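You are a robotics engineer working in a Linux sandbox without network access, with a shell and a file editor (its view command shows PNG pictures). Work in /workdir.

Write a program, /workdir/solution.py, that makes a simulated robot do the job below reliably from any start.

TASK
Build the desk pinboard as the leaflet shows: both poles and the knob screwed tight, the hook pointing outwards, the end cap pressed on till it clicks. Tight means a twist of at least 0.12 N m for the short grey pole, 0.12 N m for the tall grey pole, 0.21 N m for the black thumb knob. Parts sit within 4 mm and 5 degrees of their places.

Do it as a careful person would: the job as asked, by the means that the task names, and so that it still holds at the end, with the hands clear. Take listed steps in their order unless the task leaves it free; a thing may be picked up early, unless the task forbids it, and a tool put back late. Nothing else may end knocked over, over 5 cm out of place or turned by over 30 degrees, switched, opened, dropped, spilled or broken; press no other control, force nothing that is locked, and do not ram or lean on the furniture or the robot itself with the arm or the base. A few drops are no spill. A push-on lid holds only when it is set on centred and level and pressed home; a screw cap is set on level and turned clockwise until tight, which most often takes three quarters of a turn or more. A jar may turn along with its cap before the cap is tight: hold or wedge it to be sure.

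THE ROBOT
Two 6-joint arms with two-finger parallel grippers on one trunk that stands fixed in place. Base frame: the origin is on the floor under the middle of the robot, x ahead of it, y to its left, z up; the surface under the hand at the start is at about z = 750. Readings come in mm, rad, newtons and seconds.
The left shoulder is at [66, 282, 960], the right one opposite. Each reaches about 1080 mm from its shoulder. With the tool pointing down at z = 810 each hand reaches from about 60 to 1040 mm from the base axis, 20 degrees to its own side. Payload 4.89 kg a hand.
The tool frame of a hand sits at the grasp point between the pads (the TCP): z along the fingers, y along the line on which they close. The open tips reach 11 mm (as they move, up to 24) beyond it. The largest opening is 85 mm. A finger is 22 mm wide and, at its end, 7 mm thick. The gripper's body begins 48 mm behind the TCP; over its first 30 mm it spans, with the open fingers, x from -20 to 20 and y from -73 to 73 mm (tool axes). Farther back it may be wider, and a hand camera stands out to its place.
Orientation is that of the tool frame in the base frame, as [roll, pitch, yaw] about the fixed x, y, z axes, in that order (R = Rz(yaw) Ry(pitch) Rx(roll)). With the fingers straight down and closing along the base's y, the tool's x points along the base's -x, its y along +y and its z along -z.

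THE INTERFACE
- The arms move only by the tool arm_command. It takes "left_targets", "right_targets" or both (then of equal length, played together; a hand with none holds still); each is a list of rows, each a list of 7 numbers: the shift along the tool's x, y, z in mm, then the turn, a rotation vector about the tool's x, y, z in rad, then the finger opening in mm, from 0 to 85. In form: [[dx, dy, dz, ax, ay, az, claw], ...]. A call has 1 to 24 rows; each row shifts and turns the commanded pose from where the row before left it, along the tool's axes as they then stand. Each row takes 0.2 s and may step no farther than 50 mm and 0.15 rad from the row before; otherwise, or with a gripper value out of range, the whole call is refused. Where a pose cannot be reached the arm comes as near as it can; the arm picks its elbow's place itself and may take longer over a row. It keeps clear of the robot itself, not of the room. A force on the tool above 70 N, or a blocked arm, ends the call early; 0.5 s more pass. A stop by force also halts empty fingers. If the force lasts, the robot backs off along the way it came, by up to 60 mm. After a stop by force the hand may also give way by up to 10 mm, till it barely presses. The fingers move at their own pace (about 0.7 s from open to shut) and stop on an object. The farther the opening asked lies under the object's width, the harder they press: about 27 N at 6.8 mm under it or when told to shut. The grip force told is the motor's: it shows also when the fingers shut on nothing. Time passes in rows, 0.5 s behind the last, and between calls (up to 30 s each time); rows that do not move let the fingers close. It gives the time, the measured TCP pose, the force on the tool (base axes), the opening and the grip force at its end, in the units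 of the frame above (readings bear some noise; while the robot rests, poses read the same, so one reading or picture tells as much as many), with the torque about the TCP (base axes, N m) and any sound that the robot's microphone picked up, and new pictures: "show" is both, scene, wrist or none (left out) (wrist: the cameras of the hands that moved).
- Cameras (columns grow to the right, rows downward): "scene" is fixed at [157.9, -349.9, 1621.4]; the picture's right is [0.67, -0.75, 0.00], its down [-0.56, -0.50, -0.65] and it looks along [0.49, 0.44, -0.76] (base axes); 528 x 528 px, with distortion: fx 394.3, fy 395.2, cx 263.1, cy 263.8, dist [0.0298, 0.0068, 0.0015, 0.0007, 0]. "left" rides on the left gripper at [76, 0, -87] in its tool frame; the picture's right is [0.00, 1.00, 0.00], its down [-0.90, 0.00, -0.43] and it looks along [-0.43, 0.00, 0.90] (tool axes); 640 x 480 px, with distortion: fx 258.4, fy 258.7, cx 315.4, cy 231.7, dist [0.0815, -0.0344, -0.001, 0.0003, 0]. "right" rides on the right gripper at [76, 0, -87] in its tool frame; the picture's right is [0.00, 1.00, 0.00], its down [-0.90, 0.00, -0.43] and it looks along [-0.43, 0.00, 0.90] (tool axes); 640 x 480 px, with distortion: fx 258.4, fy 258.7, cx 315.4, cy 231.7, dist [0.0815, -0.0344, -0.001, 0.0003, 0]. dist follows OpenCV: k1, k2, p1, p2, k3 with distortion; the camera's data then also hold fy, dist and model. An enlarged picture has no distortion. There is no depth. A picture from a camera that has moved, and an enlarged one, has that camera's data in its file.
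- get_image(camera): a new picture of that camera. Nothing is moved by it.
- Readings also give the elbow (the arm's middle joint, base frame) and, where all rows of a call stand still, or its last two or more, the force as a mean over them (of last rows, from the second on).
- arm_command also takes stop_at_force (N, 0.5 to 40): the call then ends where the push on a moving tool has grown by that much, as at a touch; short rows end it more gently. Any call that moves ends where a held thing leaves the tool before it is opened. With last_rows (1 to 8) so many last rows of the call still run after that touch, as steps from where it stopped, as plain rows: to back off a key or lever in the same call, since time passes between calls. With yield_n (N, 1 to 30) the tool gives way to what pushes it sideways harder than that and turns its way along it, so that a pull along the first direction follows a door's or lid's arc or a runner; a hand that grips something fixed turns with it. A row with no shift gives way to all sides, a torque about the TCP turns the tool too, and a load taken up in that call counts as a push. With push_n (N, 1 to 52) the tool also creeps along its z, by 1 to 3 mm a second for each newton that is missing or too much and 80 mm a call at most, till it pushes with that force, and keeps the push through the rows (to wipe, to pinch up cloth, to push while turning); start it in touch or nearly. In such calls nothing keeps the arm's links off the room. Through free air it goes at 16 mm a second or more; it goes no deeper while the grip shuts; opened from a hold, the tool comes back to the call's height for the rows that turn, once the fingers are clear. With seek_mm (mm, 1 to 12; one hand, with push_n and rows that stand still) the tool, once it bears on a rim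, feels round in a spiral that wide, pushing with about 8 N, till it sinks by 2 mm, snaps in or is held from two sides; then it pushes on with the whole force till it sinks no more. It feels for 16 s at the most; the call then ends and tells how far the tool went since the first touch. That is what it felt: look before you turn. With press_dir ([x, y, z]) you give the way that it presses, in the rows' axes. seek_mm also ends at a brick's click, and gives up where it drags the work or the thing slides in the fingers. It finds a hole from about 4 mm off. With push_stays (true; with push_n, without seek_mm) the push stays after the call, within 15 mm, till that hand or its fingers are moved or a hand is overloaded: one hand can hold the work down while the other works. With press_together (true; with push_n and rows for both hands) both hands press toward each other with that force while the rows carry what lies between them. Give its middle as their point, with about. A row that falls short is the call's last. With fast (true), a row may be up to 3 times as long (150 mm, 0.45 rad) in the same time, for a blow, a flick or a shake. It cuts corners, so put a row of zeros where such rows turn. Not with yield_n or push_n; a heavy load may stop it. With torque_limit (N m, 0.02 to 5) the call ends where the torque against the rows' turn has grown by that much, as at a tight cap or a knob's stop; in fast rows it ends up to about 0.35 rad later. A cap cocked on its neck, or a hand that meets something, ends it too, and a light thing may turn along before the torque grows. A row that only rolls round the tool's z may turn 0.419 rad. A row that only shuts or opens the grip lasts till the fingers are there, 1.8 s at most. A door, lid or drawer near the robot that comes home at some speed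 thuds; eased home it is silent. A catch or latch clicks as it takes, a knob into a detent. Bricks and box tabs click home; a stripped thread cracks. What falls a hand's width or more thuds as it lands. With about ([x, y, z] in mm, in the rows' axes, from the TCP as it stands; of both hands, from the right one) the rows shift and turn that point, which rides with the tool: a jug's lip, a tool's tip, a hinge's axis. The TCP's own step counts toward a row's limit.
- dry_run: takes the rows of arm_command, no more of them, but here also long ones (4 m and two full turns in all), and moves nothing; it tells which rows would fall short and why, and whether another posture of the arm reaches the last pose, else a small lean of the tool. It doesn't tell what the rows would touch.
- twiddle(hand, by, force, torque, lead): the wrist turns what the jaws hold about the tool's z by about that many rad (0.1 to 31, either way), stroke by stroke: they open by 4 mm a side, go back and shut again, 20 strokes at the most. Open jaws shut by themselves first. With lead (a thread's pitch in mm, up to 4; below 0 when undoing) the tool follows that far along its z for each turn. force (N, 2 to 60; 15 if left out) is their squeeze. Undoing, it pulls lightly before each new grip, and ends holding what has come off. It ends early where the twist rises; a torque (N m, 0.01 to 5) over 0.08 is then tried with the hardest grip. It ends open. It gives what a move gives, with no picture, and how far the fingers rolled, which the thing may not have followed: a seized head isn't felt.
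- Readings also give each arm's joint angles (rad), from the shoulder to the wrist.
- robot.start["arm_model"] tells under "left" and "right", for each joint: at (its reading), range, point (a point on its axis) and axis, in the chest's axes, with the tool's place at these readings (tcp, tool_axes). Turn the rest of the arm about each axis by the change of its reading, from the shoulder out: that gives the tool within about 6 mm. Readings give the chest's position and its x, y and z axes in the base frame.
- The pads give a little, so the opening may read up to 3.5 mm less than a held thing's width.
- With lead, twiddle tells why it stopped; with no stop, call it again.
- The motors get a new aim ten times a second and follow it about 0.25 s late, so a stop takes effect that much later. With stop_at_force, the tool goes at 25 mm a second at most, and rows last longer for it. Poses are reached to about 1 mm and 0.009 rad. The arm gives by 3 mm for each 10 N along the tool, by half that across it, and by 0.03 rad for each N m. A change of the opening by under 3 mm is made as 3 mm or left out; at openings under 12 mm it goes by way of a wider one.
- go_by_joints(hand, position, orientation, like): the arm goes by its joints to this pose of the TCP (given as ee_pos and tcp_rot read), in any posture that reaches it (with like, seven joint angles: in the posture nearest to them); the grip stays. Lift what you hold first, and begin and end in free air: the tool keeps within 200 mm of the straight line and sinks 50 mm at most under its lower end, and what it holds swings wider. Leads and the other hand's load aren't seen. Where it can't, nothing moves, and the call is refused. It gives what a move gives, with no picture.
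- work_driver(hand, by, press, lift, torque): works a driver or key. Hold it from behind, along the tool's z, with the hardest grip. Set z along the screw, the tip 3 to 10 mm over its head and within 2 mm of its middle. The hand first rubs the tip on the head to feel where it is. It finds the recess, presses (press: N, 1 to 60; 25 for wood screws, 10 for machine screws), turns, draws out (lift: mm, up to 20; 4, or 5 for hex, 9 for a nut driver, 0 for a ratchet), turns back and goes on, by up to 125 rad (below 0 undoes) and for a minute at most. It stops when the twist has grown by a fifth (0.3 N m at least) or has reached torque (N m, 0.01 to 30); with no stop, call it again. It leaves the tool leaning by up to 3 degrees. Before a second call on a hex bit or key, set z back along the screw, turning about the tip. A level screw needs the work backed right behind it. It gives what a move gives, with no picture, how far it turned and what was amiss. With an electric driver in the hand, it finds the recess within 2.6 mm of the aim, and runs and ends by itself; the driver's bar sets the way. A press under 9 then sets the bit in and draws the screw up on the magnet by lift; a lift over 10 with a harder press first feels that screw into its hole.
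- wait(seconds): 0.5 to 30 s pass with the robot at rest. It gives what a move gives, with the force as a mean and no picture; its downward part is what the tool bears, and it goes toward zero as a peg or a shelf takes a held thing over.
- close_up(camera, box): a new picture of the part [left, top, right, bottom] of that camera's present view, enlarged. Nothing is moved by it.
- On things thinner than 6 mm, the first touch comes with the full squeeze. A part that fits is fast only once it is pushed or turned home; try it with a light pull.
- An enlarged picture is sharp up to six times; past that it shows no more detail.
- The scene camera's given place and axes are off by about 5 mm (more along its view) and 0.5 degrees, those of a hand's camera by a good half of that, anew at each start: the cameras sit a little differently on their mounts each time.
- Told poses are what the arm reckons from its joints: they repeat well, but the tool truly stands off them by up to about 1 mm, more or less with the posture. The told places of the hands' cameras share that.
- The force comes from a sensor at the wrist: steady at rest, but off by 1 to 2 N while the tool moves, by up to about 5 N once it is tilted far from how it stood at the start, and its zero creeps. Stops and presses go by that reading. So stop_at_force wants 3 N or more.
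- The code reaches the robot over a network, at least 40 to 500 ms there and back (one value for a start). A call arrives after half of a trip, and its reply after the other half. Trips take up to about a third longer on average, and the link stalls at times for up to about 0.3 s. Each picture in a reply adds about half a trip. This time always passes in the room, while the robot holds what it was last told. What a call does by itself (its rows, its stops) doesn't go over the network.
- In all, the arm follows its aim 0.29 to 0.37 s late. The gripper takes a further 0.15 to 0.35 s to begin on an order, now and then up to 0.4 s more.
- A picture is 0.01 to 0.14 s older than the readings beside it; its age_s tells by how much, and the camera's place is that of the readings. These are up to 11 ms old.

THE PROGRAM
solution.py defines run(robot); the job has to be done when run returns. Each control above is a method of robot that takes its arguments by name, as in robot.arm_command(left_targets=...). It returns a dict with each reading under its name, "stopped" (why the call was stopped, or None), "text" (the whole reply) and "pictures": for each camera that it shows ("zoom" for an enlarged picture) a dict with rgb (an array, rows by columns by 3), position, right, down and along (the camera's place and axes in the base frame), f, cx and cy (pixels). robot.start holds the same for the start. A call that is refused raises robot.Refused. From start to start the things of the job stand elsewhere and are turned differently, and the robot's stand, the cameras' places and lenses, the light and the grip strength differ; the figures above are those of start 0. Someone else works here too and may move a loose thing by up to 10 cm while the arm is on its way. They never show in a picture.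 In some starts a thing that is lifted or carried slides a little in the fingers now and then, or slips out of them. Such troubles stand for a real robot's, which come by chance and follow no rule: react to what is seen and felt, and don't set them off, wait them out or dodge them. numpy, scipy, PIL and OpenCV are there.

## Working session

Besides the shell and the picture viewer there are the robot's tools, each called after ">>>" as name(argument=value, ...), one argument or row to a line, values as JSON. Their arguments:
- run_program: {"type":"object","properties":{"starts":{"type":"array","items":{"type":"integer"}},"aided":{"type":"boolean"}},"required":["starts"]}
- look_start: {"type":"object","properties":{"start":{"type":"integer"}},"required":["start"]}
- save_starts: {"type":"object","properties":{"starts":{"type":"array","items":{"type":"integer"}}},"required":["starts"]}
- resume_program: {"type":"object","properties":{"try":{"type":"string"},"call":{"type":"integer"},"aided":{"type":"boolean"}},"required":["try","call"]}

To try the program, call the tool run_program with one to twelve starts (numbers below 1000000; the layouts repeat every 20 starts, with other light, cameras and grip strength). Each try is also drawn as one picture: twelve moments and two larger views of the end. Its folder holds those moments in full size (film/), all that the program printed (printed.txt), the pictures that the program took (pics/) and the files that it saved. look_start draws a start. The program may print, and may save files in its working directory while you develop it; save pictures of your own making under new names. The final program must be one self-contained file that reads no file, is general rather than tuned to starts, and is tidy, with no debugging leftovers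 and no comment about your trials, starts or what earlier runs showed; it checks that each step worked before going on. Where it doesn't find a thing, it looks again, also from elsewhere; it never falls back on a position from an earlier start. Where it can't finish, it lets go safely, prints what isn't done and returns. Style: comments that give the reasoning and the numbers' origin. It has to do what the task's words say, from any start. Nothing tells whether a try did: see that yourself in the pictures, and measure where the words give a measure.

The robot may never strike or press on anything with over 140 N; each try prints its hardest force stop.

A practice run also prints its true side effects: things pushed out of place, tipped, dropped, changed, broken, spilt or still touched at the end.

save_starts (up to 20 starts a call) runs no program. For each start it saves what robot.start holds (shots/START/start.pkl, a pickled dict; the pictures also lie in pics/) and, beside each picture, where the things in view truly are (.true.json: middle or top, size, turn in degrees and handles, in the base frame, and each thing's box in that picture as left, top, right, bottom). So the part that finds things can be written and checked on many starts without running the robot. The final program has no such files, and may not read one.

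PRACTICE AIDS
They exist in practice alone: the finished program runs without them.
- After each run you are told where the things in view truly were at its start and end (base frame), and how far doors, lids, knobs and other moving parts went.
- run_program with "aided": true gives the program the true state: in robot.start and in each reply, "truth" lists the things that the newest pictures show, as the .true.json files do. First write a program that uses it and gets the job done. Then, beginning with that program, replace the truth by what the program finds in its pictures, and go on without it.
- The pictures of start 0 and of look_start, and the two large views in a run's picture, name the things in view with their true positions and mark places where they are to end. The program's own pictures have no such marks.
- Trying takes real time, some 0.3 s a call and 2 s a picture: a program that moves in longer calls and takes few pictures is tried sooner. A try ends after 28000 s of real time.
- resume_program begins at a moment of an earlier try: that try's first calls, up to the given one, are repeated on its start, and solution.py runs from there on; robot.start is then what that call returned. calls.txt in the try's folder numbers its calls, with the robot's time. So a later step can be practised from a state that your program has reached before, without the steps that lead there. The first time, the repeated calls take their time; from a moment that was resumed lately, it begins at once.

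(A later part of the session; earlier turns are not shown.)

```bash
cd /workdir && cat src/10_geometry.py src/20_parts.py src/25_kit.py
```

```text
import math
from collections import namedtuple
from contextlib import suppress
from copy import copy
from functools import lru_cache, partial
from itertools import combinations, islice, product

import cv2
import numpy as np
from scipy.ndimage import uniform_filter
from scipy.spatial.distance import cdist
from scipy.spatial.transform import Rotation

# ======================================================================================
# Frames. Lengths are in mm, angles in rad; a pose is a 4 x 4 matrix.
# ======================================================================================

UP = np.array([0.0, 0.0, 1.0])
DOWN = np.diag([-1.0, 1.0, -1.0])   # tool: fingers down, camera on the robot's side
TABLE = 750.0                       # height of the desk top, from the task


def turn(x=0.0, y=0.0, z=0.0):
    """The rotation matrix of the rotation vector (x, y, z)."""
    return cv2.Rodrigues(np.array([x, y, z], float))[0]


def frame(place=(0, 0, 0), axes=None):
    pose = np.eye(4)
    pose[:3, 3] = place
    if axes is not None:
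        pose[:3, :3] = axes
    return pose


inverse = np.linalg.inv


def apply(pose, points):
    return np.asarray(points, float) @ pose[:3, :3].T + pose[:3, 3]


def shifted(pose, by):
    return frame(by) @ pose


def raised(pose, by):
    return shifted(pose, by * UP)


def backed(tool, by):
    """A tool's pose this far out of its grip: straight up if the pads close level, else in their plane."""
    slope = tool[2, 1]
    return shifted(tool, by * unit(UP - slope * tool[:3, 1] - abs(slope) * tool[:3, 2]))


def twist(step):
    """The pose that shifts by step[:3] and turns by step[3:]."""
    return frame(step[:3], turn(*step[3:]))


def rotvec(axes):
    return Rotation.from_matrix(axes).as_rotvec()


def heading(pose):
    return math.atan2(pose[1, 0], pose[0, 0])


def unit(vector):
    return vector / np.linalg.norm(vector, axis=-1, keepdims=True)


# ======================================================================================
# Solids: every thing is a few boxes and upright tubes in a frame of its own.
# ======================================================================================

class Box:
    def __init__(self, xs, ys, zs, colour=None, edges=True):
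        self.low, self.high = np.sort(np.array([xs, ys, zs], float), axis=1).T
        self.colour, self.edges = colour, edges

    def distance(self, points):
        """Signed distance of the points from the solid."""
        over = np.maximum(self.low - points, points - self.high)
        return np.linalg.norm(np.maximum(over, 0), axis=-1) + np.minimum(over.max(-1), 0)

    def blocks(self, points, rays):
        """Whether the solid lies on the way from each point to point + ray."""
        rays = np.where(np.abs(rays) < 1e-9, 1e-9, rays)
        a, b = (self.low - points) / rays, (self.high - points) / rays
        return np.maximum(np.minimum(a, b).max(-1), 0) < np.minimum(np.maximum(a, b).min(-1), 1)

    def outline(self, eye, step):
        """Points on the edges that may show in a picture, each with the edge's direction."""
        for axis in range(3):
            i, j = (axis + 1) % 3, (axis + 2) % 3
            for a in (self.low[i], self.high[i]):
                for b in (self.low[j], self.high[j]):
                    start, end = self.low.copy(), self.high.copy()
                    start[i] = end[i] = a
                    start[j] = end[j] = b
                    yield line_points(start, end, step)

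    def skin(self, step):
        """Points all over the surface, about step apart."""
        ticks = (np.linspace(a, b, math.ceil((b - a) / step) + 1) for a, b in zip(self.low, self.high))
        points = np.array(list(product(*ticks)))
        return points[self.distance(points) > -1e-6]


class Tube:
    def __init__(self, radius, zs, colour=None, bore=0.0, at=(0, 0), edges=True):
        self.low = np.array([*np.subtract(at, radius), zs[0]], float)
        self.high = np.array([*np.add(at, radius), zs[1]], float)
        self.radius, self.bore, self.colour, self.edges = radius, bore, colour, edges

    @property
    def at(self):
        return self.low[:2] + self.radius

    def distance(self, points):
        r = np.linalg.norm(points[..., :2] - self.at, axis=-1)
        across = np.maximum(r - self.radius, self.bore - r) if self.bore else r - self.radius
        along = np.maximum(self.low[2] - points[..., 2], points[..., 2] - self.high[2])
        return (np.hypot(np.maximum(across, 0), np.maximum(along, 0))
                + np.minimum(np.maximum(across, along), 0))

    def blocks(self, points, rays):
        start, way = points[:, :2] - self.at, rays[:, :2]
        square = (way ** 2).sum(-1) + 1e-12
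        nearest = -(start * way).sum(-1) / square
        miss = (start ** 2).sum(-1) - nearest ** 2 * square
        half, half_bore = (np.sqrt(np.maximum(r * r - miss, 0) / square)
                           for r in (self.radius, self.bore))
        rise = np.where(np.abs(rays[:, 2]) < 1e-9, 1e-9, rays[:, 2])
        a, b = (self.low[2] - points[:, 2]) / rise, (self.high[2] - points[:, 2]) / rise
        first = np.maximum(np.maximum(np.minimum(a, b), nearest - half), 0)
        last = np.minimum(np.minimum(np.maximum(a, b), nearest + half), 1)
        through_bore = (first >= nearest - half_bore) & (last <= nearest + half_bore)
        return (first < last) & ~through_bore

    def outline(self, eye, step):
        for radius in filter(None, (self.radius, self.bore)):
            count = max(12, int(2 * math.pi * radius / step))
            angle = np.arange(count) * 2 * math.pi / count
            out = np.c_[np.cos(angle), np.sin(angle), np.zeros(count)]
            for z in (self.low[2], self.high[2]):
                yield out * radius + [*self.at, z], np.cross(UP, out)
        to_eye = eye[:2] - self.at
        if np.linalg.norm(to_eye) > 1.5 * self.radius:
            for side in (-1, 1):
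                angle = (math.atan2(to_eye[1], to_eye[0])
                         + side * math.acos(self.radius / np.linalg.norm(to_eye)))
                x, y = self.at + self.radius * np.array([math.cos(angle), math.sin(angle)])
                yield line_points(np.array([x, y, self.low[2]]),
                                  np.array([x, y, self.high[2]]), step)

    def skin(self, step):
        angles = np.linspace(0, 2 * math.pi, max(8, int(2 * math.pi * self.radius / step)), False)
        levels = np.linspace(self.low[2], self.high[2], math.ceil((self.high - self.low)[2] / step) + 1)
        return np.array([[*(self.at + self.radius * np.array([math.cos(a), math.sin(a)])), z]
                         for a, z in product(angles, levels)])


class Balls:
    """A chain of balls, for an arm's links."""

    def __init__(self, centres, radii):
        self.centres, self.radii = centres, radii
        self.low, self.high = (centres - radii[:, None]).min(0), (centres + radii[:, None]).max(0)

    def distance(self, points):
        return (cdist(points, self.centres) - self.radii).min(1)

    def blocks(self, points, rays):
        to_centres = self.centres - points[:, None]
        shares = np.clip(np.einsum("ijk,ik->ij", to_centres, rays) / (rays ** 2).sum(1)[:, None], 0, 1)
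        return (np.linalg.norm(to_centres - shares[..., None] * rays[:, None], axis=2) < self.radii).any(1)


def line_points(start, end, step):
    """Points along a line, none within 2 mm of its ends, where corners are rounded."""
    length = np.linalg.norm(end - start)
    along = np.linspace(2, length - 2, int(max(length - 4, 0) / step))
    way = (end - start) / max(length, 1e-9)
    return start + along[:, None] * way, np.tile(way, (len(along), 1))


def moved(solid, by):
    solid = copy(solid)
    solid.low, solid.high = solid.low + by, solid.high + by
    return solid


def hull(solids):
    """The box round all the solids."""
    return Box(*zip(np.min([s.low for s in solids], 0), np.max([s.high for s in solids], 0)))


def cube(middle, reach):
    """The corners of a cube."""
    return middle + reach * np.array(list(product((-1, 1), repeat=3)))


def skin(solids, step):
    return np.vstack([solid.skin(step) for solid in solids])


def gaps(points, radii, bodies, within):
    """The room between balls at the points and each body, a (pose, solids) pair, near them."""
    result = [within]
    for pose, solids in bodies:
        local = apply(inverse(pose), points)
        near = hull(solids).distance(local) - radii < within
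        if near.any():
            result.append(min((solid.distance(local[near]) - radii[near]).min() for solid in solids))
    return np.minimum(result, within)


def hidden(points, eye, bodies):
    """Which points one of the bodies hides from the eye."""
    rays = eye - points
    points = points + 0.4 * unit(rays)   # off the surface that they lie on
    result = np.zeros(len(points), bool)
    for pose, solids in bodies:
        local, local_rays = apply(inverse(pose), points), rays @ pose[:3, :3]
        if len(solids) == 1 or hull(solids).blocks(local, local_rays).any():
            for solid in solids:
                result |= solid.blocks(local, local_rays)
    return result


# ======================================================================================
# The kit, as measured in calibrated close-ups. The base's frame is the pinboard's: its
# origin lies on the desk midway between the studs, x runs from the short pole to the tall
# one and y to the back. The other parts have their origin under their holes.
# ======================================================================================

STUD = 135.0   # half the distance between the studs


def stud(x, foot, top):
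    """An M6 stud with its chamfered end."""
    return [Tube(3, (foot, top - 0.6), at=(x, 0)), Tube(2.4, (top - 0.01, top), at=(x, 0))]


def pole(length):
    """A pole of 16 mm, chamfered to 11 mm at its top, with the threaded hole in its foot."""
    return [Tube(8, (0, length - 3), "grey"), Tube(5.5, (length - 0.01, length)), Tube(3.3, (0, 0.01))]


# Only the base's upper edges count: the lower ones drown in its shadow.
BASE = [Box((-159.7, 159.7), (-73, 26.4), (0, 13.6), "slate", edges=False),
        Box((-159.7, 159.7), (-73, 26.4), (13.59, 13.6)),
        *stud(-STUD, 14, 31), *stud(STUD, 14, 31)]
LEDGE = [Box((-150, 150), (-14.9, 14.9), (0, 3.9), "cream"),
         Tube(4, (3.99, 4), at=(-STUD, 0)), Tube(5, (3.99, 4), at=(STUD, 0)),
         Box((-116, -55), (-67.2, -14.9), (0, 3.9), "cream"),
         Tube(24, (4, 14), "cream", bore=21, at=(-88, -41)),
         Box((-54.8, 114.8), (-62.9, -15.3), (0, 19.6), "cream")]
SHORT_POLE = pole(145)
TALL_POLE = pole(187.5) + stud(0, 187.5, 201.5)
PANEL = [Box((-119, 119), (-6, 6), (0, 119.5), "cream", edges=False),   # its edges are rounded
         Box((-114.6, 114.6), (-6.05, 6.05), (6, 113.8), "pink"),
         *(Tube(12.5, zs, "cream", bore=8.6, at=(x, 0))
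           for x in (-STUD, STUD) for zs in ((0, 18), (102, 120)))]
SPACER = [Tube(12, (0, 45.2), "purple", bore=8.6)]
HOOK = [Tube(13.5, (0, 15), "black", bore=8.6),
        Box((-59.7, -12), (-6.3, 6.3), (0.5, 7.1), "black"),
        Box((-59.7, -53.8), (-6.3, 6.3), (7.1, 21.1), "black")]
CAP = [Tube(11.9, (0, 16.8), "cream", bore=8.2), Tube(8.8, (12, 19.5), "cream", edges=False)]
SHELF = [Tube(60, (0, 8), "wood", bore=8.6), Tube(15, (8, 23), "cream", bore=8.6)]
KNOB = [Tube(15.7, (6.2, 18.2), "black"), Tube(11, (0, 6.2), "black"),
        Tube(9, (18.2, 20.5), "black", edges=False)]
CUP = [Tube(20, (2, 62), "teal", bore=17), Tube(17, (0, 3), "teal", edges=False)]


# What else stands on the desk. The leaflet is a board that leans back by 0.31 rad on a foot.
POLE_BLOCK = [Box((-60, 60), (-30, 30), (0, 36), "wood")]
PANEL_REST = [Box((-76, 76), (-28, 28), (0, 28), "wood")]
LEAFLET = [Box((-210, 210), (0, 0.01), (0, 305)), Box((-210, 210), (0, 4), (0, 200), "cream", edges=False),
           Box((-210, 210), (4, 130), (0, 45), edges=False)]
WIPER = [Box((-52, 52), (-22, 22), (0, 21), "blue")]
CARDS = [Box((-38, 38), (-25, 25), (0, 20), "yellow")]


def tip_reach(opening):
    """How far the finger tips stand beyond the TCP: 24 mm when shut, 11 mm when open.

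    The fingers swing on links of 57 mm, which stand straight at an opening of 12 mm.
    """
    return 24.2 - 57 + math.sqrt(57 ** 2 - (opening / 2 - 6) ** 2)


def gripper(opening):
    """The gripper's solids in the tool's frame, as the other hand's camera shows them."""
    half, tip = opening / 2, tip_reach(opening)
    solids = [Tube(39, (-190, -98)), Box((-20, 20), (-42, 42), (-100, -48)),
              Box((-56, -30), (-19, 19), (-122, -80))]
    for side in (-1, 1):
        solids += [Box((-11, 11), (side * half, side * (half + 7.5)), (tip - 38, tip)),
                   Box((-11, 11), (side * half, side * (half + 14)), (tip - 38, tip - 8)),
                   Box((-14, 14), (side * half, side * (half + 30)), (tip - 54, tip - 40)),
                   Box((-20, 20), (side * min(half, 0.55 * half + 3), side * (0.45 * half + 54)),
                       (-98, tip - 50))]
    return solids


CAMERA_HOUSING = Box((38, 98), (-14, 14), (-125, -82))


UPRIGHT = np.eye(4)
IN_HOLDER = frame((0, 0, 6))   # the block and the rest carry poles and panel 6 mm over the desk
ALL_ROUND = np.radians(range(0, 360, 10))
POLES = (SHORT_POLE, TALL_POLE)


class Thing:
    """Something on the desk; its pose is None till it has been found.

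    rests: the ways in which it is set out on the desk. yaws: how it may be turned then.
    """

    def __init__(self, name, solids, spins=1, rests=(UPRIGHT,), yaws=ALL_ROUND):
        self.name, self.solids, self.rests, self.yaws, self.pose = name, solids, rests, yaws, None
        self.astray = False   # whether it may have fallen, and lie anyhow
        self.hull = hull(solids)
        self.middle, self.size = (self.hull.low + self.hull.high) / 2, self.hull.high - self.hull.low
        # The turns about its z that leave it looking the same.
        self.spins = [frame(axes=turn(z=2 * math.pi * k / spins)) for k in range(spins)]
        self.round = spins > 2

    @property
    def body(self):
        return self.pose, self.solids

    def bulk(self):
        return self.size[0] * self.size[1], self.size[2]

    def yaw_shows(self, pose):
        return not self.round or abs(pose[2, 2]) < 0.9

    def centred(self, place, axes):
        """Its pose with its middle at this place."""
        return frame(place - axes @ self.middle, axes)

    def lowest(self, pose):
        return apply(pose, skin(self.solids, 4))[:, 2].min()

    def reversed(self, pose):
        """The pose after half a turn about the upright through its middle."""
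        return self.centred(apply(pose, self.middle), turn(z=math.pi) @ pose[:3, :3])

    def upended(self, pose):
        """The pose with its top and its foot swapped."""
        return pose @ self.centred(self.middle, turn(x=math.pi))


def bystanders():
    """What stands on the desk beside the kit. Leaflets are set up to be read from the front."""
    leaflets = [Thing("leaflet", LEAFLET, 1, [frame(axes=turn(x=-0.31))], np.radians(range(-120, -59, 5)))
                for _ in range(2)]
    return leaflets + [Thing("wiper", WIPER, 2), Thing("cards", CARDS, 2)]


# A way to hold a part: the pads close on `width` mm, about the upright line through (x, y),
# with their ends no lower than `floor`. At heading 0 they close along the part's y.
Hold = namedtuple("Hold", "x y floor width heading")

# Where a part meets the end of a pole or stud: the point of the part that has to be lined
# up, and how high over its place the part is then.
Gate = namedtuple("Gate", "point height")


class Part(Thing):
    """place: its origin on the pinboard. twist: what the task calls tight, in N m.
    proud: how high over its place it may come to rest before it is screwed or pressed home.
    sight: how high over its first gate it waits, so that the rim under it stays in view.
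    mouth: the height and the radius of a hole that tells its two ends apart."""

    def __init__(self, name, solids, place, gates, holds, spins=24, twist=0.0, proud=0.0, sight=25.0, mouth=None):
        super().__init__(name, solids, spins)
        self.place, self.holds, self.twist, self.proud, self.mouth = frame(place), holds, twist, proud, mouth
        self.gates = gates if isinstance(gates, list) else [Gate((0, 0, 0), gates)]
        self.over = self.gates[0].height + sight
        self.fits = self.spins if self.round else self.spins[:1]
        if solids in POLES + (PANEL,):
            self.rests = [] if self.round else [IN_HOLDER]   # the poles are looked for in their block
        if solids in (SPACER, PANEL):   # their ends are alike
            self.spins = self.spins + [self.upended(spin) for spin in self.spins]
        # How it may be tipped after a fall. The knob also rests on both its rims, at 0.9 rad.
        self.tips = ([turn(y=angle) for angle in (0, math.pi / 2, math.pi, 0.9)] if self.round
                     else [turn(x=k * math.pi / 2) for k in range(4)])

    def fallen(self):
        """A large part that leans on something by up to 60 degrees can still be held as usual."""
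        return self.pose[2, 2] < (0.5 if self.solids in (LEDGE, PANEL, SHELF) else 0.9)

    def fitting(self, pose):
        """This pose, and all that would do as well."""
        return [pose @ spin for spin in self.fits]

    def rims(self, goal):
        """The middles of the rims that the part first goes over, when its place is the goal."""
        gate = self.gates[0]
        points = [(-STUD, 0, 0), (STUD, 0, 0)] if self.solids is LEDGE else [gate.point]
        return apply(raised(goal, gate.height), points)

    def lookalikes(self, pose):
        """The poses that look much like this one from afar."""
        if self.solids in POLES:
            return [end @ frame(along * UP) for end in (pose, self.upended(pose)) for along in (0, -20, 20)]
        if self.solids in (LEDGE, PANEL):   # a slender part shows how it runs
            turns = [pose[:3, :3] @ turn(z=end) @ tip for end in (0, math.pi) for tip in self.tips]
        else:
            turns = [turn(z=yaw) @ tip for tip in self.tips for yaw in ALL_ROUND[::3 if self.yaw_shows(tip) else 36]]
        return [self.centred(apply(pose, self.middle), axes) for axes in turns]

    def pinches(self):
        """The lines along which the pads can close on the fallen part: a point, a direction, the width."""
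        axes, length = self.pose[:3, :3], self.size[2]
        if self.solids is HOOK:
            return zip([(-23.1, 0, 7.5), (0, 0, 7.5), (0, 0, 7.5)], axes.T, (73.2, 27, 15))
        if self.solids is PANEL:   # it is too broad for the jaws, but one of its rings is not
            return [((STUD, 0, 111), axes[:, 2], 18)]
        if self.solids in (LEDGE, SHELF):
            return []
        across, body = unit(np.cross(UP, axes[:, 2]) + 0.01 * axes[:, 1]), self.solids[0]
        # Where the part lies against something, 8 mm of the pads' width will do.
        heights = [0.57 * length, body.low[2] - 3, body.high[2] + 3]
        heights += [share * length for share in (0.2, 0.38, 0.8) if length > 40]
        lines = [((0, 0, height), across, self.holds[0].width) for height in heights]
        return lines + [(self.middle + aside * across @ axes, axes[:, 2], length)
                        for aside in (0, -8, 8) if length < 70]

    def grips(self):
        """(cost, width, the tool's pose in the part's frame) for all ways to grip the part as it lies.

        A part that is to be screwed is best held along its axis, since it needs no new grip then.
        A fallen one can be stood up by a hand that leans one way as it takes it, and then the other way.
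        """
        if not self.fallen():
            for hold, lean in product(self.holds, LEANS):
                yield abs(lean) * (3 if self.twist else 1), hold.width, grip_pose(hold, lean)
            return
        ground = max(self.lowest(self.pose), TABLE) + 1.5
        for point, way, width in self.pinches():
            if abs(way[2]) < 0.75:
                level = unit(np.cross(way, UP))
                line = frame(apply(self.pose, point), np.array([level, way, np.cross(level, way)]).T)
                depths = {min(depth, line[2, 3] - ground) for depth in (12, 6)}
                # Deep in the pads and just over its middle, a part is held most safely.
                price = np.linalg.norm(point - self.middle * [1, 1, 1.14]) / self.size.max() + abs(way[2])
                for depth, side, lean in product(depths, (0, math.pi), LEANS):
                    grip = grip_pose(Hold(0, 0, -depth, width, side), lean)
                    yield price + (12 - depth) / 30, width, inverse(self.pose) @ line @ grip


LEANS = np.radians([0, 10, -10, 20, -20, 30, -30, 40, -40, 50, -50])


def kit():
    """The parts in the leaflet's order."""
    half, quarter = math.pi, math.pi / 2
    hook_holds = [Hold(0, 0, 2.5, 27, side + off) for side in (0, half) for off in (0, -0.35, 0.35)]
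    hook_holds += [Hold(-23.1, 0, 2.5, 73.2, side) for side in (quarter, -quarter)]
    rings = [Gate((STUD, 0, 0), 187.5), Gate((-STUD, 0, 0), 145),
             Gate((STUD, 0, 102), 85.5), Gate((-STUD, 0, 102), 43)]
    return [
        # The ledge's holes have 1 and 2 mm of play, so it is lined up at a third of the way between them.
        Part("ledge", LEDGE, (0, 0, 14), [Gate((-STUD / 3, 0, 0), 17)],
             [Hold(0, -39, 6, 48, 0), Hold(30, -39, 6, 48, half)], 1, sight=55),
        Part("short pole", SHORT_POLE, (-STUD, 0, 18), 13, [Hold(0, 0, 115, 16, 0)], twist=0.12, proud=7,
             mouth=(0, 3.3)),
        Part("tall pole", TALL_POLE, (STUD, 0, 18), 13, [Hold(0, 0, 158, 16, 0)], twist=0.12, proud=7),
        Part("panel", PANEL, (0, 0, 18), rings, [Hold(0, 0, 88, 12, side) for side in (0, half)], 2),
        Part("spacer", SPACER, (STUD, 0, 138), 67.5, [Hold(0, 0, 20, 24, 0)]),
        Part("hook", HOOK, (-STUD, 0, 138), 25, hook_holds, 1),
        Part("end cap", CAP, (-STUD, 0, 154), 9, [Hold(0, 0, 3, 24, 0)], proud=5, mouth=(0, 8.2)),
        Part("shelf", SHELF, (STUD, 0, 183), 22.5, [Hold(0, 0, 10, 30, 0)]),
        Part("knob", KNOB, (STUD, 0, 206), 13.5, [Hold(0, 0, 4, 31, 0)], twist=0.21, proud=7),
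        Part("cup", CUP, (-88, -41, 18), 10, [Hold(0, 0, 34, 40, 0)], mouth=(62, 17)),
    ]


def grip_pose(hold, lean):
    """The tool's pose in the part's frame; it leans about the line on which the pads close."""
    axes = turn(z=hold.heading) @ DOWN @ turn(y=lean)
    tip = tip_reach(hold.width)
    # A leaning pad is shifted toward its low corner, so that it still covers a low part.
    on_line = np.array([-8 * math.sin(lean), 0, tip - 6])
    low_corner = np.array([-11 * np.sign(math.sin(lean)), 0, tip])
    return frame((*(np.array([hold.x, hold.y]) - (axes @ on_line)[:2]),
                  hold.floor - (axes @ low_corner)[2]), axes)
```

View /workdir/runs/051_start232/film/10_1845s.png

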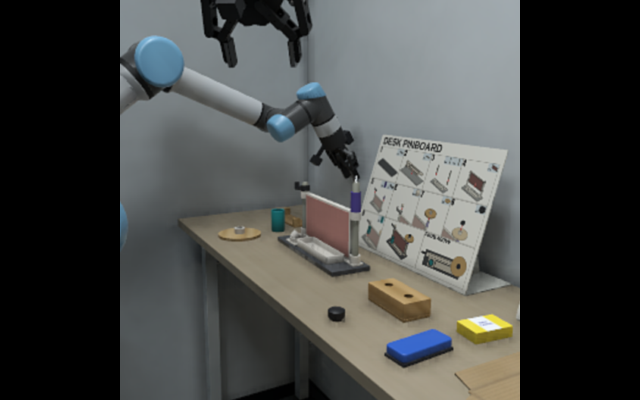

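```bash
cd /workdir && cat src/45_scan.py && cat dev/ld.py dev/sd.py | head -60 && ls runs/051_start232/pics | sed -n '6,16p'
```

```text
# ======================================================================================
# Finding things by their colours, in several views at once
# ======================================================================================

# How each colour differs from the desk beside it, and by how much that varies: in the
# logarithms of green, of red over green and of blue over green. Light and colour cast
# cancel out in these differences.
COLOURS = {
    "desk": ((0, 0, 0), (0.45, 0.016, 0.022)),
    "slate": ((-0.23, -0.09, 0.17), (0.14, 0.025, 0.03)),
    "black": ((-0.85, -0.075, 0.135), (0.22, 0.03, 0.045)),
    "grey": ((-0.17, -0.055, 0.04), (0.2, 0.03, 0.03)),
    "cream": ((0.33, -0.055, 0.1), (0.2, 0.025, 0.025)),
    "wood": ((0.1, 0.08, -0.15), (0.3, 0.03, 0.045)),
    "pink": ((-0.08, 0.23, 0.08), (0.25, 0.04, 0.03)),
    "teal": ((-0.3, -0.7, 0.13), (0.45, 0.25, 0.06)),
    "purple": ((-0.7, 0.03, 0.5), (0.45, 0.05, 0.15)),
    "blue": ((-0.2, -0.37, 0.63), (0.35, 0.08, 0.1)),
    "yellow": ((0.45, -0.06, -0.78), (0.3, 0.07, 0.15)),
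}
VOXEL = 4.0   # mm; a quarter of the thinnest thing that is looked for


class Tints:
    """The colours of one view. `patch` is a box round a piece of the desk top, and `hue`
    is about how the desk looks to this camera, if that is known."""

    def __init__(self, view, patch, hue):
        self.view = view
        red, green, blue = cv2.split(np.log(cv2.GaussianBlur(view.rgb.astype(np.float32), (0, 0), 1) + 8))
        tints = np.dstack([green, red - green, blue - green])
        rows, columns = np.mgrid[1.5:green.shape[0]:4, 1.5:green.shape[1]:4]
        slopes = (np.c_[columns.ravel(), rows.ravel()] - view.centre) / view.f
        rays = np.c_[slopes, np.ones(len(slopes))] @ view.pose[:3, :3].T
        self.ground = view.eye + rays * (view.eye[2] - TABLE) / np.maximum(-rays[:, 2:], 0.1)
        self.open = ~self.covered(view.screens)
        on_desk = self.mask(patch.distance(self.ground) < 1) & self.open
        hues = tints[on_desk][::7, 1:]
        if hue is None:   # it is the commonest on the patch, and warmer than most things on it
            hue = np.array([np.percentile(hues[:, 0], 65), np.percentile(hues[:, 1], 35)])
        for _ in range(6):
            hue = np.average(hues, 0, np.exp(-((hues - hue) ** 2).sum(1) / 0.03 ** 2) + 1e-9)
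        self.hue = hue
        tints[..., 1:] -= hue
        bare = (on_desk & (np.linalg.norm(tints[..., 1:], axis=2) < 0.04)).astype(np.float32)
        tints -= (cv2.GaussianBlur(tints * bare[..., None], (0, 0), 25) + 0.01 * tints[bare > 0].mean(0)) / (
            cv2.GaussianBlur(bare, (0, 0), 25)[..., None] + 0.01)
        self.tints = tints
        self.like_desk = self.likeness("desk")

    def mask(self, flags):
        """From the coarse grid of rays to the picture's pixels."""
        height, width = self.view.rgb.shape[:2]
        return cv2.resize(flags.reshape(-1, width // 4).astype(np.float32), (width, height)) > 0

    def covered(self, bodies):
        return self.mask(hidden(self.ground, self.view.eye, bodies))

    def likeness(self, colour):
        middle, tolerance = np.float32(COLOURS[colour])
        return np.exp(-0.5 * (((self.tints - middle) / tolerance) ** 2).sum(2))

    def match(self, colour):
        """For each pixel 0 to 1: whether it has this colour rather than the desk's or any other."""
        like = self.likeness(colour)
        return like / (like + 0.03 + (colour != "desk") * self.like_desk)


def inner_points(thing):
    """For each of a thing's colours, points a little under its surface."""
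    points = np.random.default_rng(0).uniform(thing.hull.low, thing.hull.high, (40000, 3))
    solids = [solid for solid in thing.solids if solid.colour]
    distances = np.array([solid.distance(points) for solid in solids])
    colours = np.array([solid.colour for solid in solids])[distances.argmin(0)]
    under_skin = np.abs(distances.min(0) + 2.5) < 1.5
    return {colour: points[(colours == colour) & under_skin][:200] for colour in set(colours)}


def ring_points(thing, rest):
    """Points on the desk 4 to 10 mm round a thing that rests in this way, in its own frame."""
    if thing.solids is LEAFLET:   # which hides the desk behind it; its ends count as much as its front
        return np.array([point for k in range(50) for point in (
            (k * 89 % 420 - 210, -7, 0), ((-217, 217)[k % 2], k * 17 % 50, 0))])
    corners = apply(rest, thing.hull.skin(1000))
    grid = np.mgrid[tuple(slice(a - 12, b + 12, 2) for a, b in zip(corners.min(0)[:2], corners.max(0)))]
    points = np.c_[grid.reshape(2, -1).T, np.full(grid[0].size, -1)]
    bare = ~hidden(points, 1e6 * UP, [(rest, thing.solids)])
    away = 2 * cv2.distanceTransform(np.uint8(bare).reshape(grid[0].shape), cv2.DIST_L2, 5).ravel()
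    return apply(inverse(rest), np.random.default_rng(0).permutation(points[(away > 4) & (away < 10)])[:200])


def shell_points(thing):
    """Points 6 to 12 mm outside a thing's hull, in its own frame."""
    points = np.random.default_rng(0).uniform(thing.hull.low - 12, thing.hull.high + 12, (2000, 3))
    return points[np.abs(thing.hull.distance(points) - 9) < 3][:200]


class Scan:
    """The space over the desk, seen from several places.

    A point inside a thing has that thing's colour in every view; a point beside it has not.
    """

    def __init__(self, views, top, hues, patch=None):
        self.tints = [Tints(view, patch or top, hues.get(view.hand)) for view in views]
        self.low = np.array([*(top.low[:2] - 20), TABLE - VOXEL / 2])
        self.size = np.array([*np.ceil((top.high - top.low + 40)[:2] / VOXEL), 62], int)
        self.bare = self.on_desk("desk")

    def votes(self, tints, colour, heights):
        """For the cells at these heights: whether one view shows the colour there, and whether it counts."""
        view = tints.view
        image = np.dstack([tints.match(colour) * tints.open, tints.open])
        lens = np.array([[view.f, 0, view.centre[0]], [0, view.f, view.centre[1]], [0, 0, 1]])
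        planes = (np.c_[VOXEL * np.eye(3)[:, 1::-1], [*self.low[:2], z] - view.eye] for z in heights)
        layers = [cv2.warpPerspective(image, lens @ view.pose[:3, :3].T @ plane, tuple(self.size[1::-1]),
                                      flags=cv2.WARP_INVERSE_MAP | cv2.INTER_LINEAR) for plane in planes]
        return np.transpose(layers, (3, 1, 2, 0))

    def on_desk(self, colour):
        """Where any view shows this colour on the desk's top."""
        return np.max([self.votes(tints, colour, [TABLE])[0, ..., 0] for tints in self.tints], 0)

    def volume(self, colour, doubt):
        """The share of the views that show this colour, for each cell; the lowest cells lie under the
        desk's top. The doubt counts as so many views against it."""
        heights = self.low[2] + VOXEL * np.arange(self.size[2])
        shown, counted = sum(self.votes(tints, colour, heights) for tints in self.tints)
        return shown / (counted + doubt) * (heights > TABLE)

    def cells(self, places):
        cells = np.clip(np.rint((places - self.low) / VOXEL).astype(int), 0, self.size - 1)
        return tuple(np.moveaxis(cells, -1, 0))

    def desk_top(self):
        """The box round the large pieces of desk colour; the leaflets' pictures give pieces of up to 70 mm."""
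        bare = cv2.morphologyEx(np.uint8(self.bare > 0.5), cv2.MORPH_OPEN, np.ones((7, 7)))
        pieces = cv2.connectedComponents(bare)[1]
        large = np.bincount(pieces.ravel()) * VOXEL ** 2 > 100 ** 2
        places = self.low[:2] + VOXEL * np.argwhere(large[pieces] & (bare > 0))
        if len(places) * VOXEL ** 2 < 300 ** 2:
            raise Setback("the desk is not in view")
        return Box(*zip(places.min(0), places.max(0)), (TABLE, TABLE))

    def explain(self, thing):
        """Take the pixels that show a thing out of the search for the next ones."""
        for tints in self.tints:
            cover = cv2.dilate(np.uint8(tints.covered([thing.body])), np.ones((3, 3))) > 0
            if thing.solids is not LEAFLET:   # which has pictures of all the parts on it
                cover &= sum(map(tints.match, {solid.colour for solid in thing.solids} - {None})) > 0.2
            tints.open = tints.open & ~cover

    def judge(self, groups, ground):
        """A function that tells for poses, up to 1, whether a thing's colours are seen there
        (groups of its points, each with a volume), and the ground at the points of a ring round it."""
        def score(poses, ring, use=None):
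            if len(poses) > 2000:   # by halves, to spare memory
                return np.concatenate([score(half, ring, use) for half in np.array_split(poses, 2)])

            def mean(points, table):
                places = points[:use] @ poses[:, :3, :3].transpose(0, 2, 1) + poses[:, None, :3, 3]
                return table[self.cells(places)[:table.ndim]].mean(1)
            return np.mean([mean(*group) ** 0.5 for group in groups], 0) ** 2 * (0.3 + 0.7 * mean(ring, ground))
        return score

    def colours(self, thing, doubt=0.3):
        return [(points, self.volume(colour, doubt)) for colour, points in inner_points(thing).items()]

    def desk_judge(self, thing):
        """A judge for a thing with bare desk round it. Brown card may lie at a leaflet's foot."""
        card = self.on_desk("wood") if thing.solids is LEAFLET else 0
        return self.judge(self.colours(thing), np.maximum(self.bare, card))

    def candidates(self, thing, judge, rest):
        """The best few poses for a thing that rests on the desk in this way."""
        places = self.low + VOXEL * np.mgrid[5:self.size[0] - 5:2, 5:self.size[1] - 5:2, :1].reshape(3, -1).T
        places[:, 2] = TABLE + apply(rest, thing.middle)[2]
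        turns = [turn(z=yaw) @ rest[:3, :3] for yaw in (thing.yaws if thing.yaw_shows(rest) else [0])]
        return best_poses(thing, partial(judge, ring=ring_points(thing, rest)), places, turns, (5, 5, 0, 0, 0, 0.06))

    def leads(self, part):
        """The best few poses for a part that may lie anyhow, and on top of other things."""
        groups = self.colours(part, 1.5)   # in mid air, one or two views agree by chance
        coloured = np.max([volume for _, volume in groups], 0)
        score = partial(self.judge(groups, 1 - coloured), ring=shell_points(part))
        thick = uniform_filter(coloured, 3)[6:-6, 6:-6, ::2]   # not in the dark gap behind the desk
        cells = np.array(np.unravel_index(np.argsort(-thick, None)[:6000], thick.shape)).T * [1, 1, 2] + [6, 6, 0]
        turns = [turn(z=yaw) @ tip for tip in part.tips for yaw in (ALL_ROUND if part.yaw_shows(tip) else [0])]
        poses = best_poses(part, score, self.low + VOXEL * cells, turns, (3, 3, 3, 0.05, 0.05, 0.05))
        return [pose for pose in poses if score(pose[None])[0] > 0.15]


def best_poses(thing, score, places, turns, scatter):
    """Up to five poses, 30 mm apart, that score best with the thing's middle at one of the places."""
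    shortlist = []
    for axes in turns:
        poses = np.tile(thing.centred(np.zeros(3), axes), (len(places), 1, 1))
        poses[:, :3, 3] += places
        shortlist.append(poses[np.argsort(-score(poses, use=10))[:200]])
    poses = np.vstack(shortlist)
    poses, found = poses[np.argsort(-score(poses))], []
    while len(poses) and len(found) < 5:
        found.append(polish(score, poses[0], thing.middle, scatter))
        poses = poses[np.linalg.norm((poses - poses[0])[:, :2] @ [*thing.middle, 1], axis=1) > 30]
    return found


def polish(score, pose, middle, scatter):
    """Climb to the best pose nearby, by ever smaller random steps."""
    random = np.random.default_rng(0)
    for share in (1, 1, 0.6, 0.6, 0.3, 0.3, 0.15):
        about = frame(apply(pose, middle))
        guesses = np.array([pose] + [about @ twist(step) @ inverse(about) @ pose
                                    for step in random.normal(0, share, (60, 6)) * scatter])
        pose = guesses[score(guesses).argmax()]
    return pose
from lib import *
def unser(L):
    out=[]
    for n,d in L:
        o=object.__new__(globals()[n]); o.__dict__.update(d); out.append(o)
    return out
def load(run,n):
    f=glob.glob(f'/workdir/runs/{run}/f{n:03d}_*.pkl')[0]; d=pickle.load(open(f,'rb'))
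    vs=[]
    for v in d['views']:
        o=object.__new__(View); o.rgb=cv2.imdecode(v['png'],-1); o.f=v['f']; o.centre=v['centre']; o.told=v['told']; o.pose=v['pose']; o.screens=[(p,unser(s)) for p,s in v['screens']]; o._slopes={}
        vs.append(o)
    d['views']=vs; d['solids']=unser(d['solids']); d['fit']=Fit(*d['fit']); return d
def ps(P): return f"{P[:3,3]} r{np.degrees(rotvec(P[:3,:3]))}"
from lib import *
CAM=frame((76,0,-87),np.array([[0,1,0],[-.902,0,-.431],[-.431,0,.902]]).T)
class FR:
    def __init__(s,n): s.start=pickle.load(open(f'/workdir/shots/{n%20}/start.pkl','rb'))
def mk(rgb,f,centre,told,mount,screens):
    o=object.__new__(View); o.rgb=rgb; o.f=f; o.centre=centre; o.told=told; o.pose=told@mount; o.screens=screens; o._slopes={}; return o
def data(s,cal=True):
    if s>=20:
        D=pickle.load(open(f'/workdir/runs/027_start{s}/data.pkl','rb')); A={h:Arm(FR(s),h) for h in('left','right')}
        f=lambda d:mk(cv2.imdecode(d['png'],-1),d['f'],d['centre'],d['told'],D['cal'][d['hand']] if cal else np.eye(4),[(d['tool'],gripper(85))]+A['left' if d['hand']=='right' else 'right'].bodies(d['other']))
        return [f(d) for d in D['first']],[f(d) for d in D['stations']],D['truth']
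    D=pickle.load(open(f'/workdir/runs/005_start{s}/data.pkl','rb')); T=D['truth']; M={h:np.eye(4) for h in('left','right')}
    if cal:
        for h in M: M[h],Q,e=calibrate(LEDGE,tpose(T['pen ledge'],(0,26)),[View(z,np.eye(4)) for z,_ in D['cal'][h]],np.eye(4))
    vs=[View(z,M[h]) for h,z in D['survey']]
    for v in vs: v.screens=[(v.told@inverse(CAM),gripper(85))]
    return None,vs,T
ALL=list(range(10))+list(range(30,39))
000_scene.png
006_zoom.json
006_zoom.png
007_zoom.json
007_zoom.png
012_zoom.json
012_zoom.png
015_zoom.json
015_zoom.png
017_zoom.json
017_zoom.png
```

```bash
cd /workdir && cat src/30_fit.py src/62_witness.py
```

```text
# ======================================================================================
# Pictures, and fitting a thing's edges to them
# ======================================================================================

def camera_pose(picture):
    axes = np.array([picture["right"], picture["down"], picture["along"]]).T
    return frame(picture["position"], Rotation.from_matrix(axes).as_matrix())


class View:
    """An enlarged picture (these have no distortion) and the place of its camera."""

    def __init__(self, picture, hand, mount, screens):
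        self.rgb, self.hand = np.asarray(picture["rgb"]), hand
        self.f, self.centre = picture["f"], np.array([picture["cx"], picture["cy"]])
        self.told = camera_pose(picture)
        self.pose = self.told @ mount
        self.screens = screens   # bodies that may be in the way, such as the fingers
        self._slopes = {}

    @property
    def eye(self):
        return self.pose[:3, 3]

    def behind(self, bodies):
        """The same view, with these bodies in the way as well."""
        view = copy(self)
        view.screens = self.screens + bodies
        return view

    def moved(self, by):
        """The same view, taken to be from a slightly different place."""
        view = copy(self)
        view.pose = by @ self.pose
        return view

    def project(self, points):
        local = (points - self.eye) @ self.pose[:3, :3]
        return self.f * local[..., :2] / np.maximum(local[..., 2:], 1.0) + self.centre

    def shows(self, points, margin=4):
        pixels = self.project(points)
        size = np.array(self.rgb.shape[1::-1])
        inside = ((pixels > margin) & (pixels < size - 1 - margin)).all(-1)
        return inside & ~hidden(points, self.eye, self.screens)

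    def scale(self, point):
        """Pixels to the mm at this point."""
        return self.f / max((point - self.eye) @ self.pose[:3, 2], 20.0)

    def edge_strength(self, pixels, normals, blur):
        """The colour step across edges with these normals, along one row of pixels each."""
        if blur not in self._slopes:
            smooth = cv2.GaussianBlur(self.rgb.astype(np.float32), (0, 0), blur)
            gain = 2.5 * math.hypot(blur, 1) / 8   # so that a clean step reads as its height
            images = [smooth] + [cv2.Sobel(smooth, -1, *axis, scale=gain) for axis in ((1, 0), (0, 1))]
            self._slopes[blur] = [np.int16(np.rint(64 * image)) for image in images]   # half the memory
        level, dx, dy = (sample(image, pixels) / np.float32(64) for image in self._slopes[blur])
        nx, ny = normals[:, 0, None, None], normals[:, 1, None, None]
        across, along = (np.sqrt((slope ** 2).mean(-1))
                         for slope in (dx * nx + dy * ny, dy * nx - dx * ny))
        # As a share of the brightness there, an edge is as strong in the shade as in the light.
        return np.maximum(across - along, 0) / (level.mean((1, 2))[:, None] + 20)


def sample(image, pixels):
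    pixels = pixels.astype(np.float32)
    return cv2.remap(image, pixels[..., 0], pixels[..., 1], cv2.INTER_LINEAR,
                     borderMode=cv2.BORDER_REPLICATE)


class Edges:
    """The points on a thing's edges that one view should show, for a guess of its pose."""

    def __init__(self, view, solids, pose, spacing=5):
        self.view = view
        self.scale = view.scale(apply(pose, (solids[0].low + solids[0].high) / 2))
        eye = apply(inverse(pose), view.eye)
        pieces = [piece for solid in solids if solid.edges
                  for piece in solid.outline(eye, max(spacing / self.scale, 0.7))]
        local, ways = (np.vstack(column) for column in zip(*pieces))
        seen = ~hidden(local, eye, [(np.eye(4), solids)]) & view.shows(apply(pose, local))
        self.local = local[seen]
        self.pixels = view.project(apply(pose, self.local))
        ways = view.project(apply(pose, self.local + 0.1 * ways[seen])) - self.pixels
        self.normals = unit(ways[:, ::-1] * [1, -1] + 1e-12)

    def __len__(self):
        return len(self.local)

    def slopes(self, pose_of, values):
        """How far each point moves across its edge, in pixels, for each of the values."""
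        columns = []
        for step in 1e-4 * np.eye(len(values)):
            moved = self.view.project(apply(pose_of(values + step), self.local))
            columns.append(((moved - self.pixels) * self.normals).sum(-1) / 1e-4)
        return np.array(columns).T

    def profile(self, reach, blur):
        """Edge strength along each point's normal, and the offsets that it was read at."""
        offsets = np.arange(-math.ceil(reach) - 1, math.ceil(reach) + 1.1, 0.5)
        pixels = self.pixels[:, None] + offsets[:, None] * self.normals[:, None]
        return self.view.edge_strength(pixels, self.normals, blur), offsets

    def match(self, reach):
        """The offset to the likeliest edge within reach pixels, and a weight for it."""
        strength, offsets = self.profile(reach, 1.2)
        before, here, after = strength[:, :-2], strength[:, 1:-1], strength[:, 2:]
        peaks = np.where((here >= before) & (here > after), clear_edge(here), 0)
        best = (peaks * np.exp(-(offsets[1:-1] / reach) ** 2)).argmax(1)
        a, b, c, weight = (m[np.arange(len(self)), best] for m in (before, here, after, peaks))
        return offsets[best + 1] + 0.25 * (c - a) / np.maximum(2 * b - a - c, 1e-6), weight


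def clear_edge(strength):
    """0 for grain (steps of 1 or 2 %), toward 1 for a clear edge (from about 10 %)."""
    return strength ** 2 / (strength ** 2 + 0.05 ** 2)


class Fit(namedtuple("Fit", "pose support count")):
    @property
    def evidence(self):
        """Edges that are found speak for the pose, missing ones against it; 0.4 is found by chance."""
        return (self.support - 0.4) * self.count


def fit(solids, guess, views, spread, about=None):
    """Move a thing from the guess till its edges lie on those in the views.

    spread: how far off the guess may be, in three shifts and three turns along the axes
    of the frame `about` (the room's axes at the thing's origin if left out). The result's
    support is the share of the `count` edge points in view that found an edge.
    """
    about = frame(guess[:3, 3]) if about is None else about
    spread = np.array(spread, float)
    free = np.eye(6)[spread > 0] * spread
    rest = inverse(about) @ guess

    def pose_of(values):
        return about @ twist(values @ free) @ rest

    def edges_at(values, spacing=5):
        found = (Edges(view, solids, pose_of(values), spacing) for view in views)
        return [edges for edges in found if len(edges) > 3]

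    values = np.zeros(len(free))
    for share in (1, 0.25):   # the search is linear, so it is made again round its first result
        values = values + share * coarse_search(
            edges_at(values, 8), lambda step: pose_of(values + share * step), len(free))
    for reach_mm, reach_px in ((1.5, 4), (1.0, 3), (0.6, 2.5), (0.4, 2), (0.4, 2)):
        normal, pull = np.eye(len(free)), -values
        for edges in edges_at(values):
            reach = max(reach_mm * edges.scale, reach_px)
            offset, weight = edges.match(reach)
            slopes = edges.slopes(pose_of, values)
            # Neighbouring points share their errors, so each counts as good to 3 pixels.
            weight = weight / (1 + (2 * offset / reach) ** 2) / 3 ** 2
            normal += slopes.T @ (slopes * weight[:, None])
            pull += slopes.T @ (offset * weight)
        values = values + np.linalg.solve(normal, pull)
    hits = []
    for edges in edges_at(values):
        tolerance = max(0.5 * edges.scale, 1.5)
        offset, weight = edges.match(tolerance)
        hits.extend(weight * (np.abs(offset) < tolerance))
    return Fit(pose_of(values), float(np.mean(hits)) if hits else 0.0, len(hits))


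def coarse_search(all_edges, pose_of, size):
    """Try many poses within the spread, so that no edge locks on to its neighbour."""
    values = np.zeros(size)
    tables = []
    for edges in all_edges:
        slopes = edges.slopes(pose_of, values)
        reach = min(np.abs(slopes).sum(1).max(), 150)
        blur = float(np.clip(round(0.5 * edges.scale), 1.2, 3))
        strength, offsets = edges.profile(reach, blur)
        tables.append((slopes, clear_edge(strength), offsets))
    if not tables:
        return values
    random = np.random.default_rng(0)
    guesses = np.vstack([values, random.uniform(-1, 1, (3000, size)), random.normal(0, 0.25, (1000, size))])
    for scatter in (0.2, 0.1, 0.05, 0.025, 0):
        score = 0
        for slopes, clear, offsets in tables:
            index = np.rint((guesses @ slopes.T - offsets[0]) * 2).astype(int)
            score = score + clear[np.arange(len(clear)), np.clip(index, 0, len(offsets) - 1)].sum(1)
        best = guesses[np.argsort(-score * (1 - 0.03 * (guesses ** 2).mean(1)))[:50]]
        guesses = np.vstack([best, (best + random.normal(0, scatter, (25, 50, size))).reshape(-1, size)])
    return best[0]


def mouth_seen(part, pose, views):
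    """Over 0 if the views show a hole where this pose has the part's mouth, under 0 if they show none.

    A hole is darker than its rim by 0.4 to 0.8 (as a logarithm), a closed end by about 0.1.
    """
    height, radius = part.mouth
    circle = np.c_[np.cos(ALL_ROUND), np.sin(ALL_ROUND), 0 * ALL_ROUND]
    votes = []
    for view in views:
        hole, rim = (apply(pose, circle * r + height * UP) for r in (radius - 1.8, radius + 1.5))
        facing = unit(view.eye - rim.mean(0)) @ pose[:3, 2] * (1 if height else -1)
        shown = view.shows(rim)
        if facing > 0.2 and shown.mean() > 0.6:
            level = np.log(view.rgb.mean(2, dtype=np.float32) + 8)
            inside, outside = sample(level, view.project(np.array([hole, rim])[:, shown]))
            votes.append(facing * (np.median(outside - inside) - 0.3))
    return sum(votes)


def calibrate(solids, pose, views, mount):
    """Find how a hand's camera truly sits, from views of one thing at several wrist turns.

    Turning the wrist swings the camera round the tool's true axis, which shows where that
    axis lies in the camera's frame; the thing's known size gives the distance. Returns the
    mount's correction, the thing's pose and the remaining error in pixels.
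    """
    # The mount is off by about 3 mm and 0.3 degrees; the arm's reckoning tilts the desk a bit.
    spread = np.array([3, 3, 3, 0.006, 0.006, 0.006, 10, 10, 0.01, 0.002, 0.002, 0.05])
    matches = []
    for view in views:
        own = fit(solids, pose, [view], (8, 8, 3, 0.004, 0.004, 0.03))
        edges = Edges(view, solids, own.pose)
        offset, weight = edges.match(2.5)
        matches.append((view, edges, edges.pixels + offset[:, None] * edges.normals, weight))

    def poses_of(values):
        step = values * spread
        return twist(step[:6]), frame(pose[:3, 3]) @ twist(step[6:]) @ frame(axes=pose[:3, :3])

    def errors(values):
        correction, thing = poses_of(values)
        result = []
        for view, edges, found, _ in matches:
            view.pose = view.told @ mount @ correction
            result.append(((view.project(apply(thing, edges.local)) - found) * edges.normals).sum(1))
        return np.concatenate(result)

    values, weight = np.zeros(12), np.concatenate([match[3] for match in matches])
    for tolerance in (20, 5, 1, 1, 1):
        error = errors(values)
        slopes = np.array([errors(values + step) - error for step in 1e-4 * np.eye(12)]).T / 1e-4
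        weighted = slopes.T * weight / (1 + (error / tolerance) ** 2) / 3 ** 2
        values -= np.linalg.solve(weighted @ slopes + np.eye(12), weighted @ error + values)
    error = np.abs(errors(values))
    correction, thing = poses_of(values)
    return mount @ correction, thing, float(np.median(error[weight > 0.5]))



# ======================================================================================
# One hand's camera watches what the other hand does
# ======================================================================================

class Witness:
    """Measures a part against the rims on the board, from two sides.

    Part and board are seen in the same pictures, so the errors of arms and cameras cancel.
    keep_clear: bodies that the arm has to leave room for.
    """

    def __init__(self, desk, arm, part, rims, keep_clear=()):
        self.desk, self.arm, self.part, self.rims = desk, arm, part, rims
        self.lookouts = self.choose_lookouts(desk.obstacles(arm) + list(keep_clear))

    def choose_lookouts(self, bodies):
        desk, arm, other = self.desk, self.arm, self.desk.other(self.arm)
        points = (self.rims[:, None] + Box((-9, 9), (-9, 9), (2, 12)).skin(20)).reshape(-1, 3)
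        middle, surroundings = points.mean(0), np.vstack([cube(rim, 35) for rim in self.rims])
        screens, held = desk.bodies(self.part) + other.bodies(other.aim), [self.part.body] * bool(other.part)
        corners = apply(self.part.pose, self.part.hull.skin(60))
        options = []
        for bearing, dip, distance in product(np.radians(range(-135, 136, 15)), (0.5, 0.75, 1.05),
                                              (260, 340, 450, 600)):
            pose = arm.facing(middle, bearing, dip, distance)
            cost = 0.3 * strain(arm, pose) + 0.5 * dip + distance / 900
            if (cost < math.inf and arm.frames(pose, surroundings)
                    and clearance(arm, pose, arm.opening, bodies, 40.0).min() >= 30):
                eye, in_the_way = (pose @ arm.camera)[:3, 3], screens + [(pose, gripper(arm.opening))]
                cost += 4 * hidden(points, eye, in_the_way + held).mean() + 2 * hidden(corners, eye, in_the_way).mean()
                options.append((cost, unit(middle - eye), pose))
        while len(options) > 1:
            pair = min(combinations(options, 2), key=lambda pair: (
                pair[0][0] + pair[1][0] + 2 * (pair[0][1] @ pair[1][1]) ** 2))
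            poses = self.nearest_first([option[2] for option in pair])
            barred = next((end for start, end in zip([arm.aim] + poses, poses)
                           if desk.way(arm, start, end) is None), None)
            if barred is None:
                return poses
            options = [option for option in options if option[2] is not barred]
        raise Setback("there is no room to look")

    def nearest_first(self, poses):
        return sorted(poses, key=lambda pose: np.linalg.norm(pose - self.arm.aim))

    def portraits(self):
        """Views of a loose part from both lookouts; of a pole, also of each end."""
        desk, part, views = self.desk, self.part, []
        spots = [(part.middle, part.size.max() / 2 + 15)]
        spots += [(z * UP, 30) for z in (0, part.size[2]) if part.solids in POLES]
        for pose in self.lookouts:
            desk.go(self.arm, pose)
            views += [desk.view(self.arm, cube(apply(part.pose, point), reach)) for point, reach in spots]
        return views

    def board_views(self):
        """Views of the rims and the part from both lookouts, each placed by the board as it shows it."""
        desk, arm, part, views = self.desk, self.arm, self.part, []
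        for pose in self.nearest_first(self.lookouts):
            desk.go(arm, pose)
            whole = desk.view(arm, apply(desk.base.pose, desk.board().hull.skin(40)))
            close = [desk.view(arm, cube(rim, 35)) for rim in self.rims]
            back = desk.base.pose @ inverse(desk.fit_board(part, [whole] + close, self.rims))
            views += [view.moved(back) for view in close + [desk.view(arm, apply(part.pose, part.hull.skin(40)))]]
        return views

    def locate(self, views, rounds, spread, about):
        desk, part, holder = self.desk, self.part, self.desk.other(self.arm)
        # In a grip the panel is as much thinner, rings and all, as the fingers have closed.
        squash = np.diag([1, min(holder.width / 12, 1) if holder.part and part.solids is PANEL else 1, 1, 1])
        fits = []
        for guesses in rounds:
            fits += [desk.fit(part.solids, guess @ squash, views, [part], np.divide(spread, 3), spread, about=about)
                     for guess in guesses]
            found = max(fits, key=lambda found: found.evidence)
            if found.support > SEEN + 0.1:
                break
        if found.support < 0.45:
            raise Setback(f"the {part.name} is not seen where it should be")
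        return found.pose @ inverse(squash)

    def sight(self, rounds, spread, about=None):
        """The part's pose as both lookouts show it, well within the spread of one of the guesses.

        rounds: lists of guesses; a further one is tried only if none so far fits well.
        """
        try:
            return self.locate(self.board_views(), rounds, spread, about)
        except Setback:
            self.arm.refused += self.lookouts   # the next look is taken from elsewhere
            raise
```

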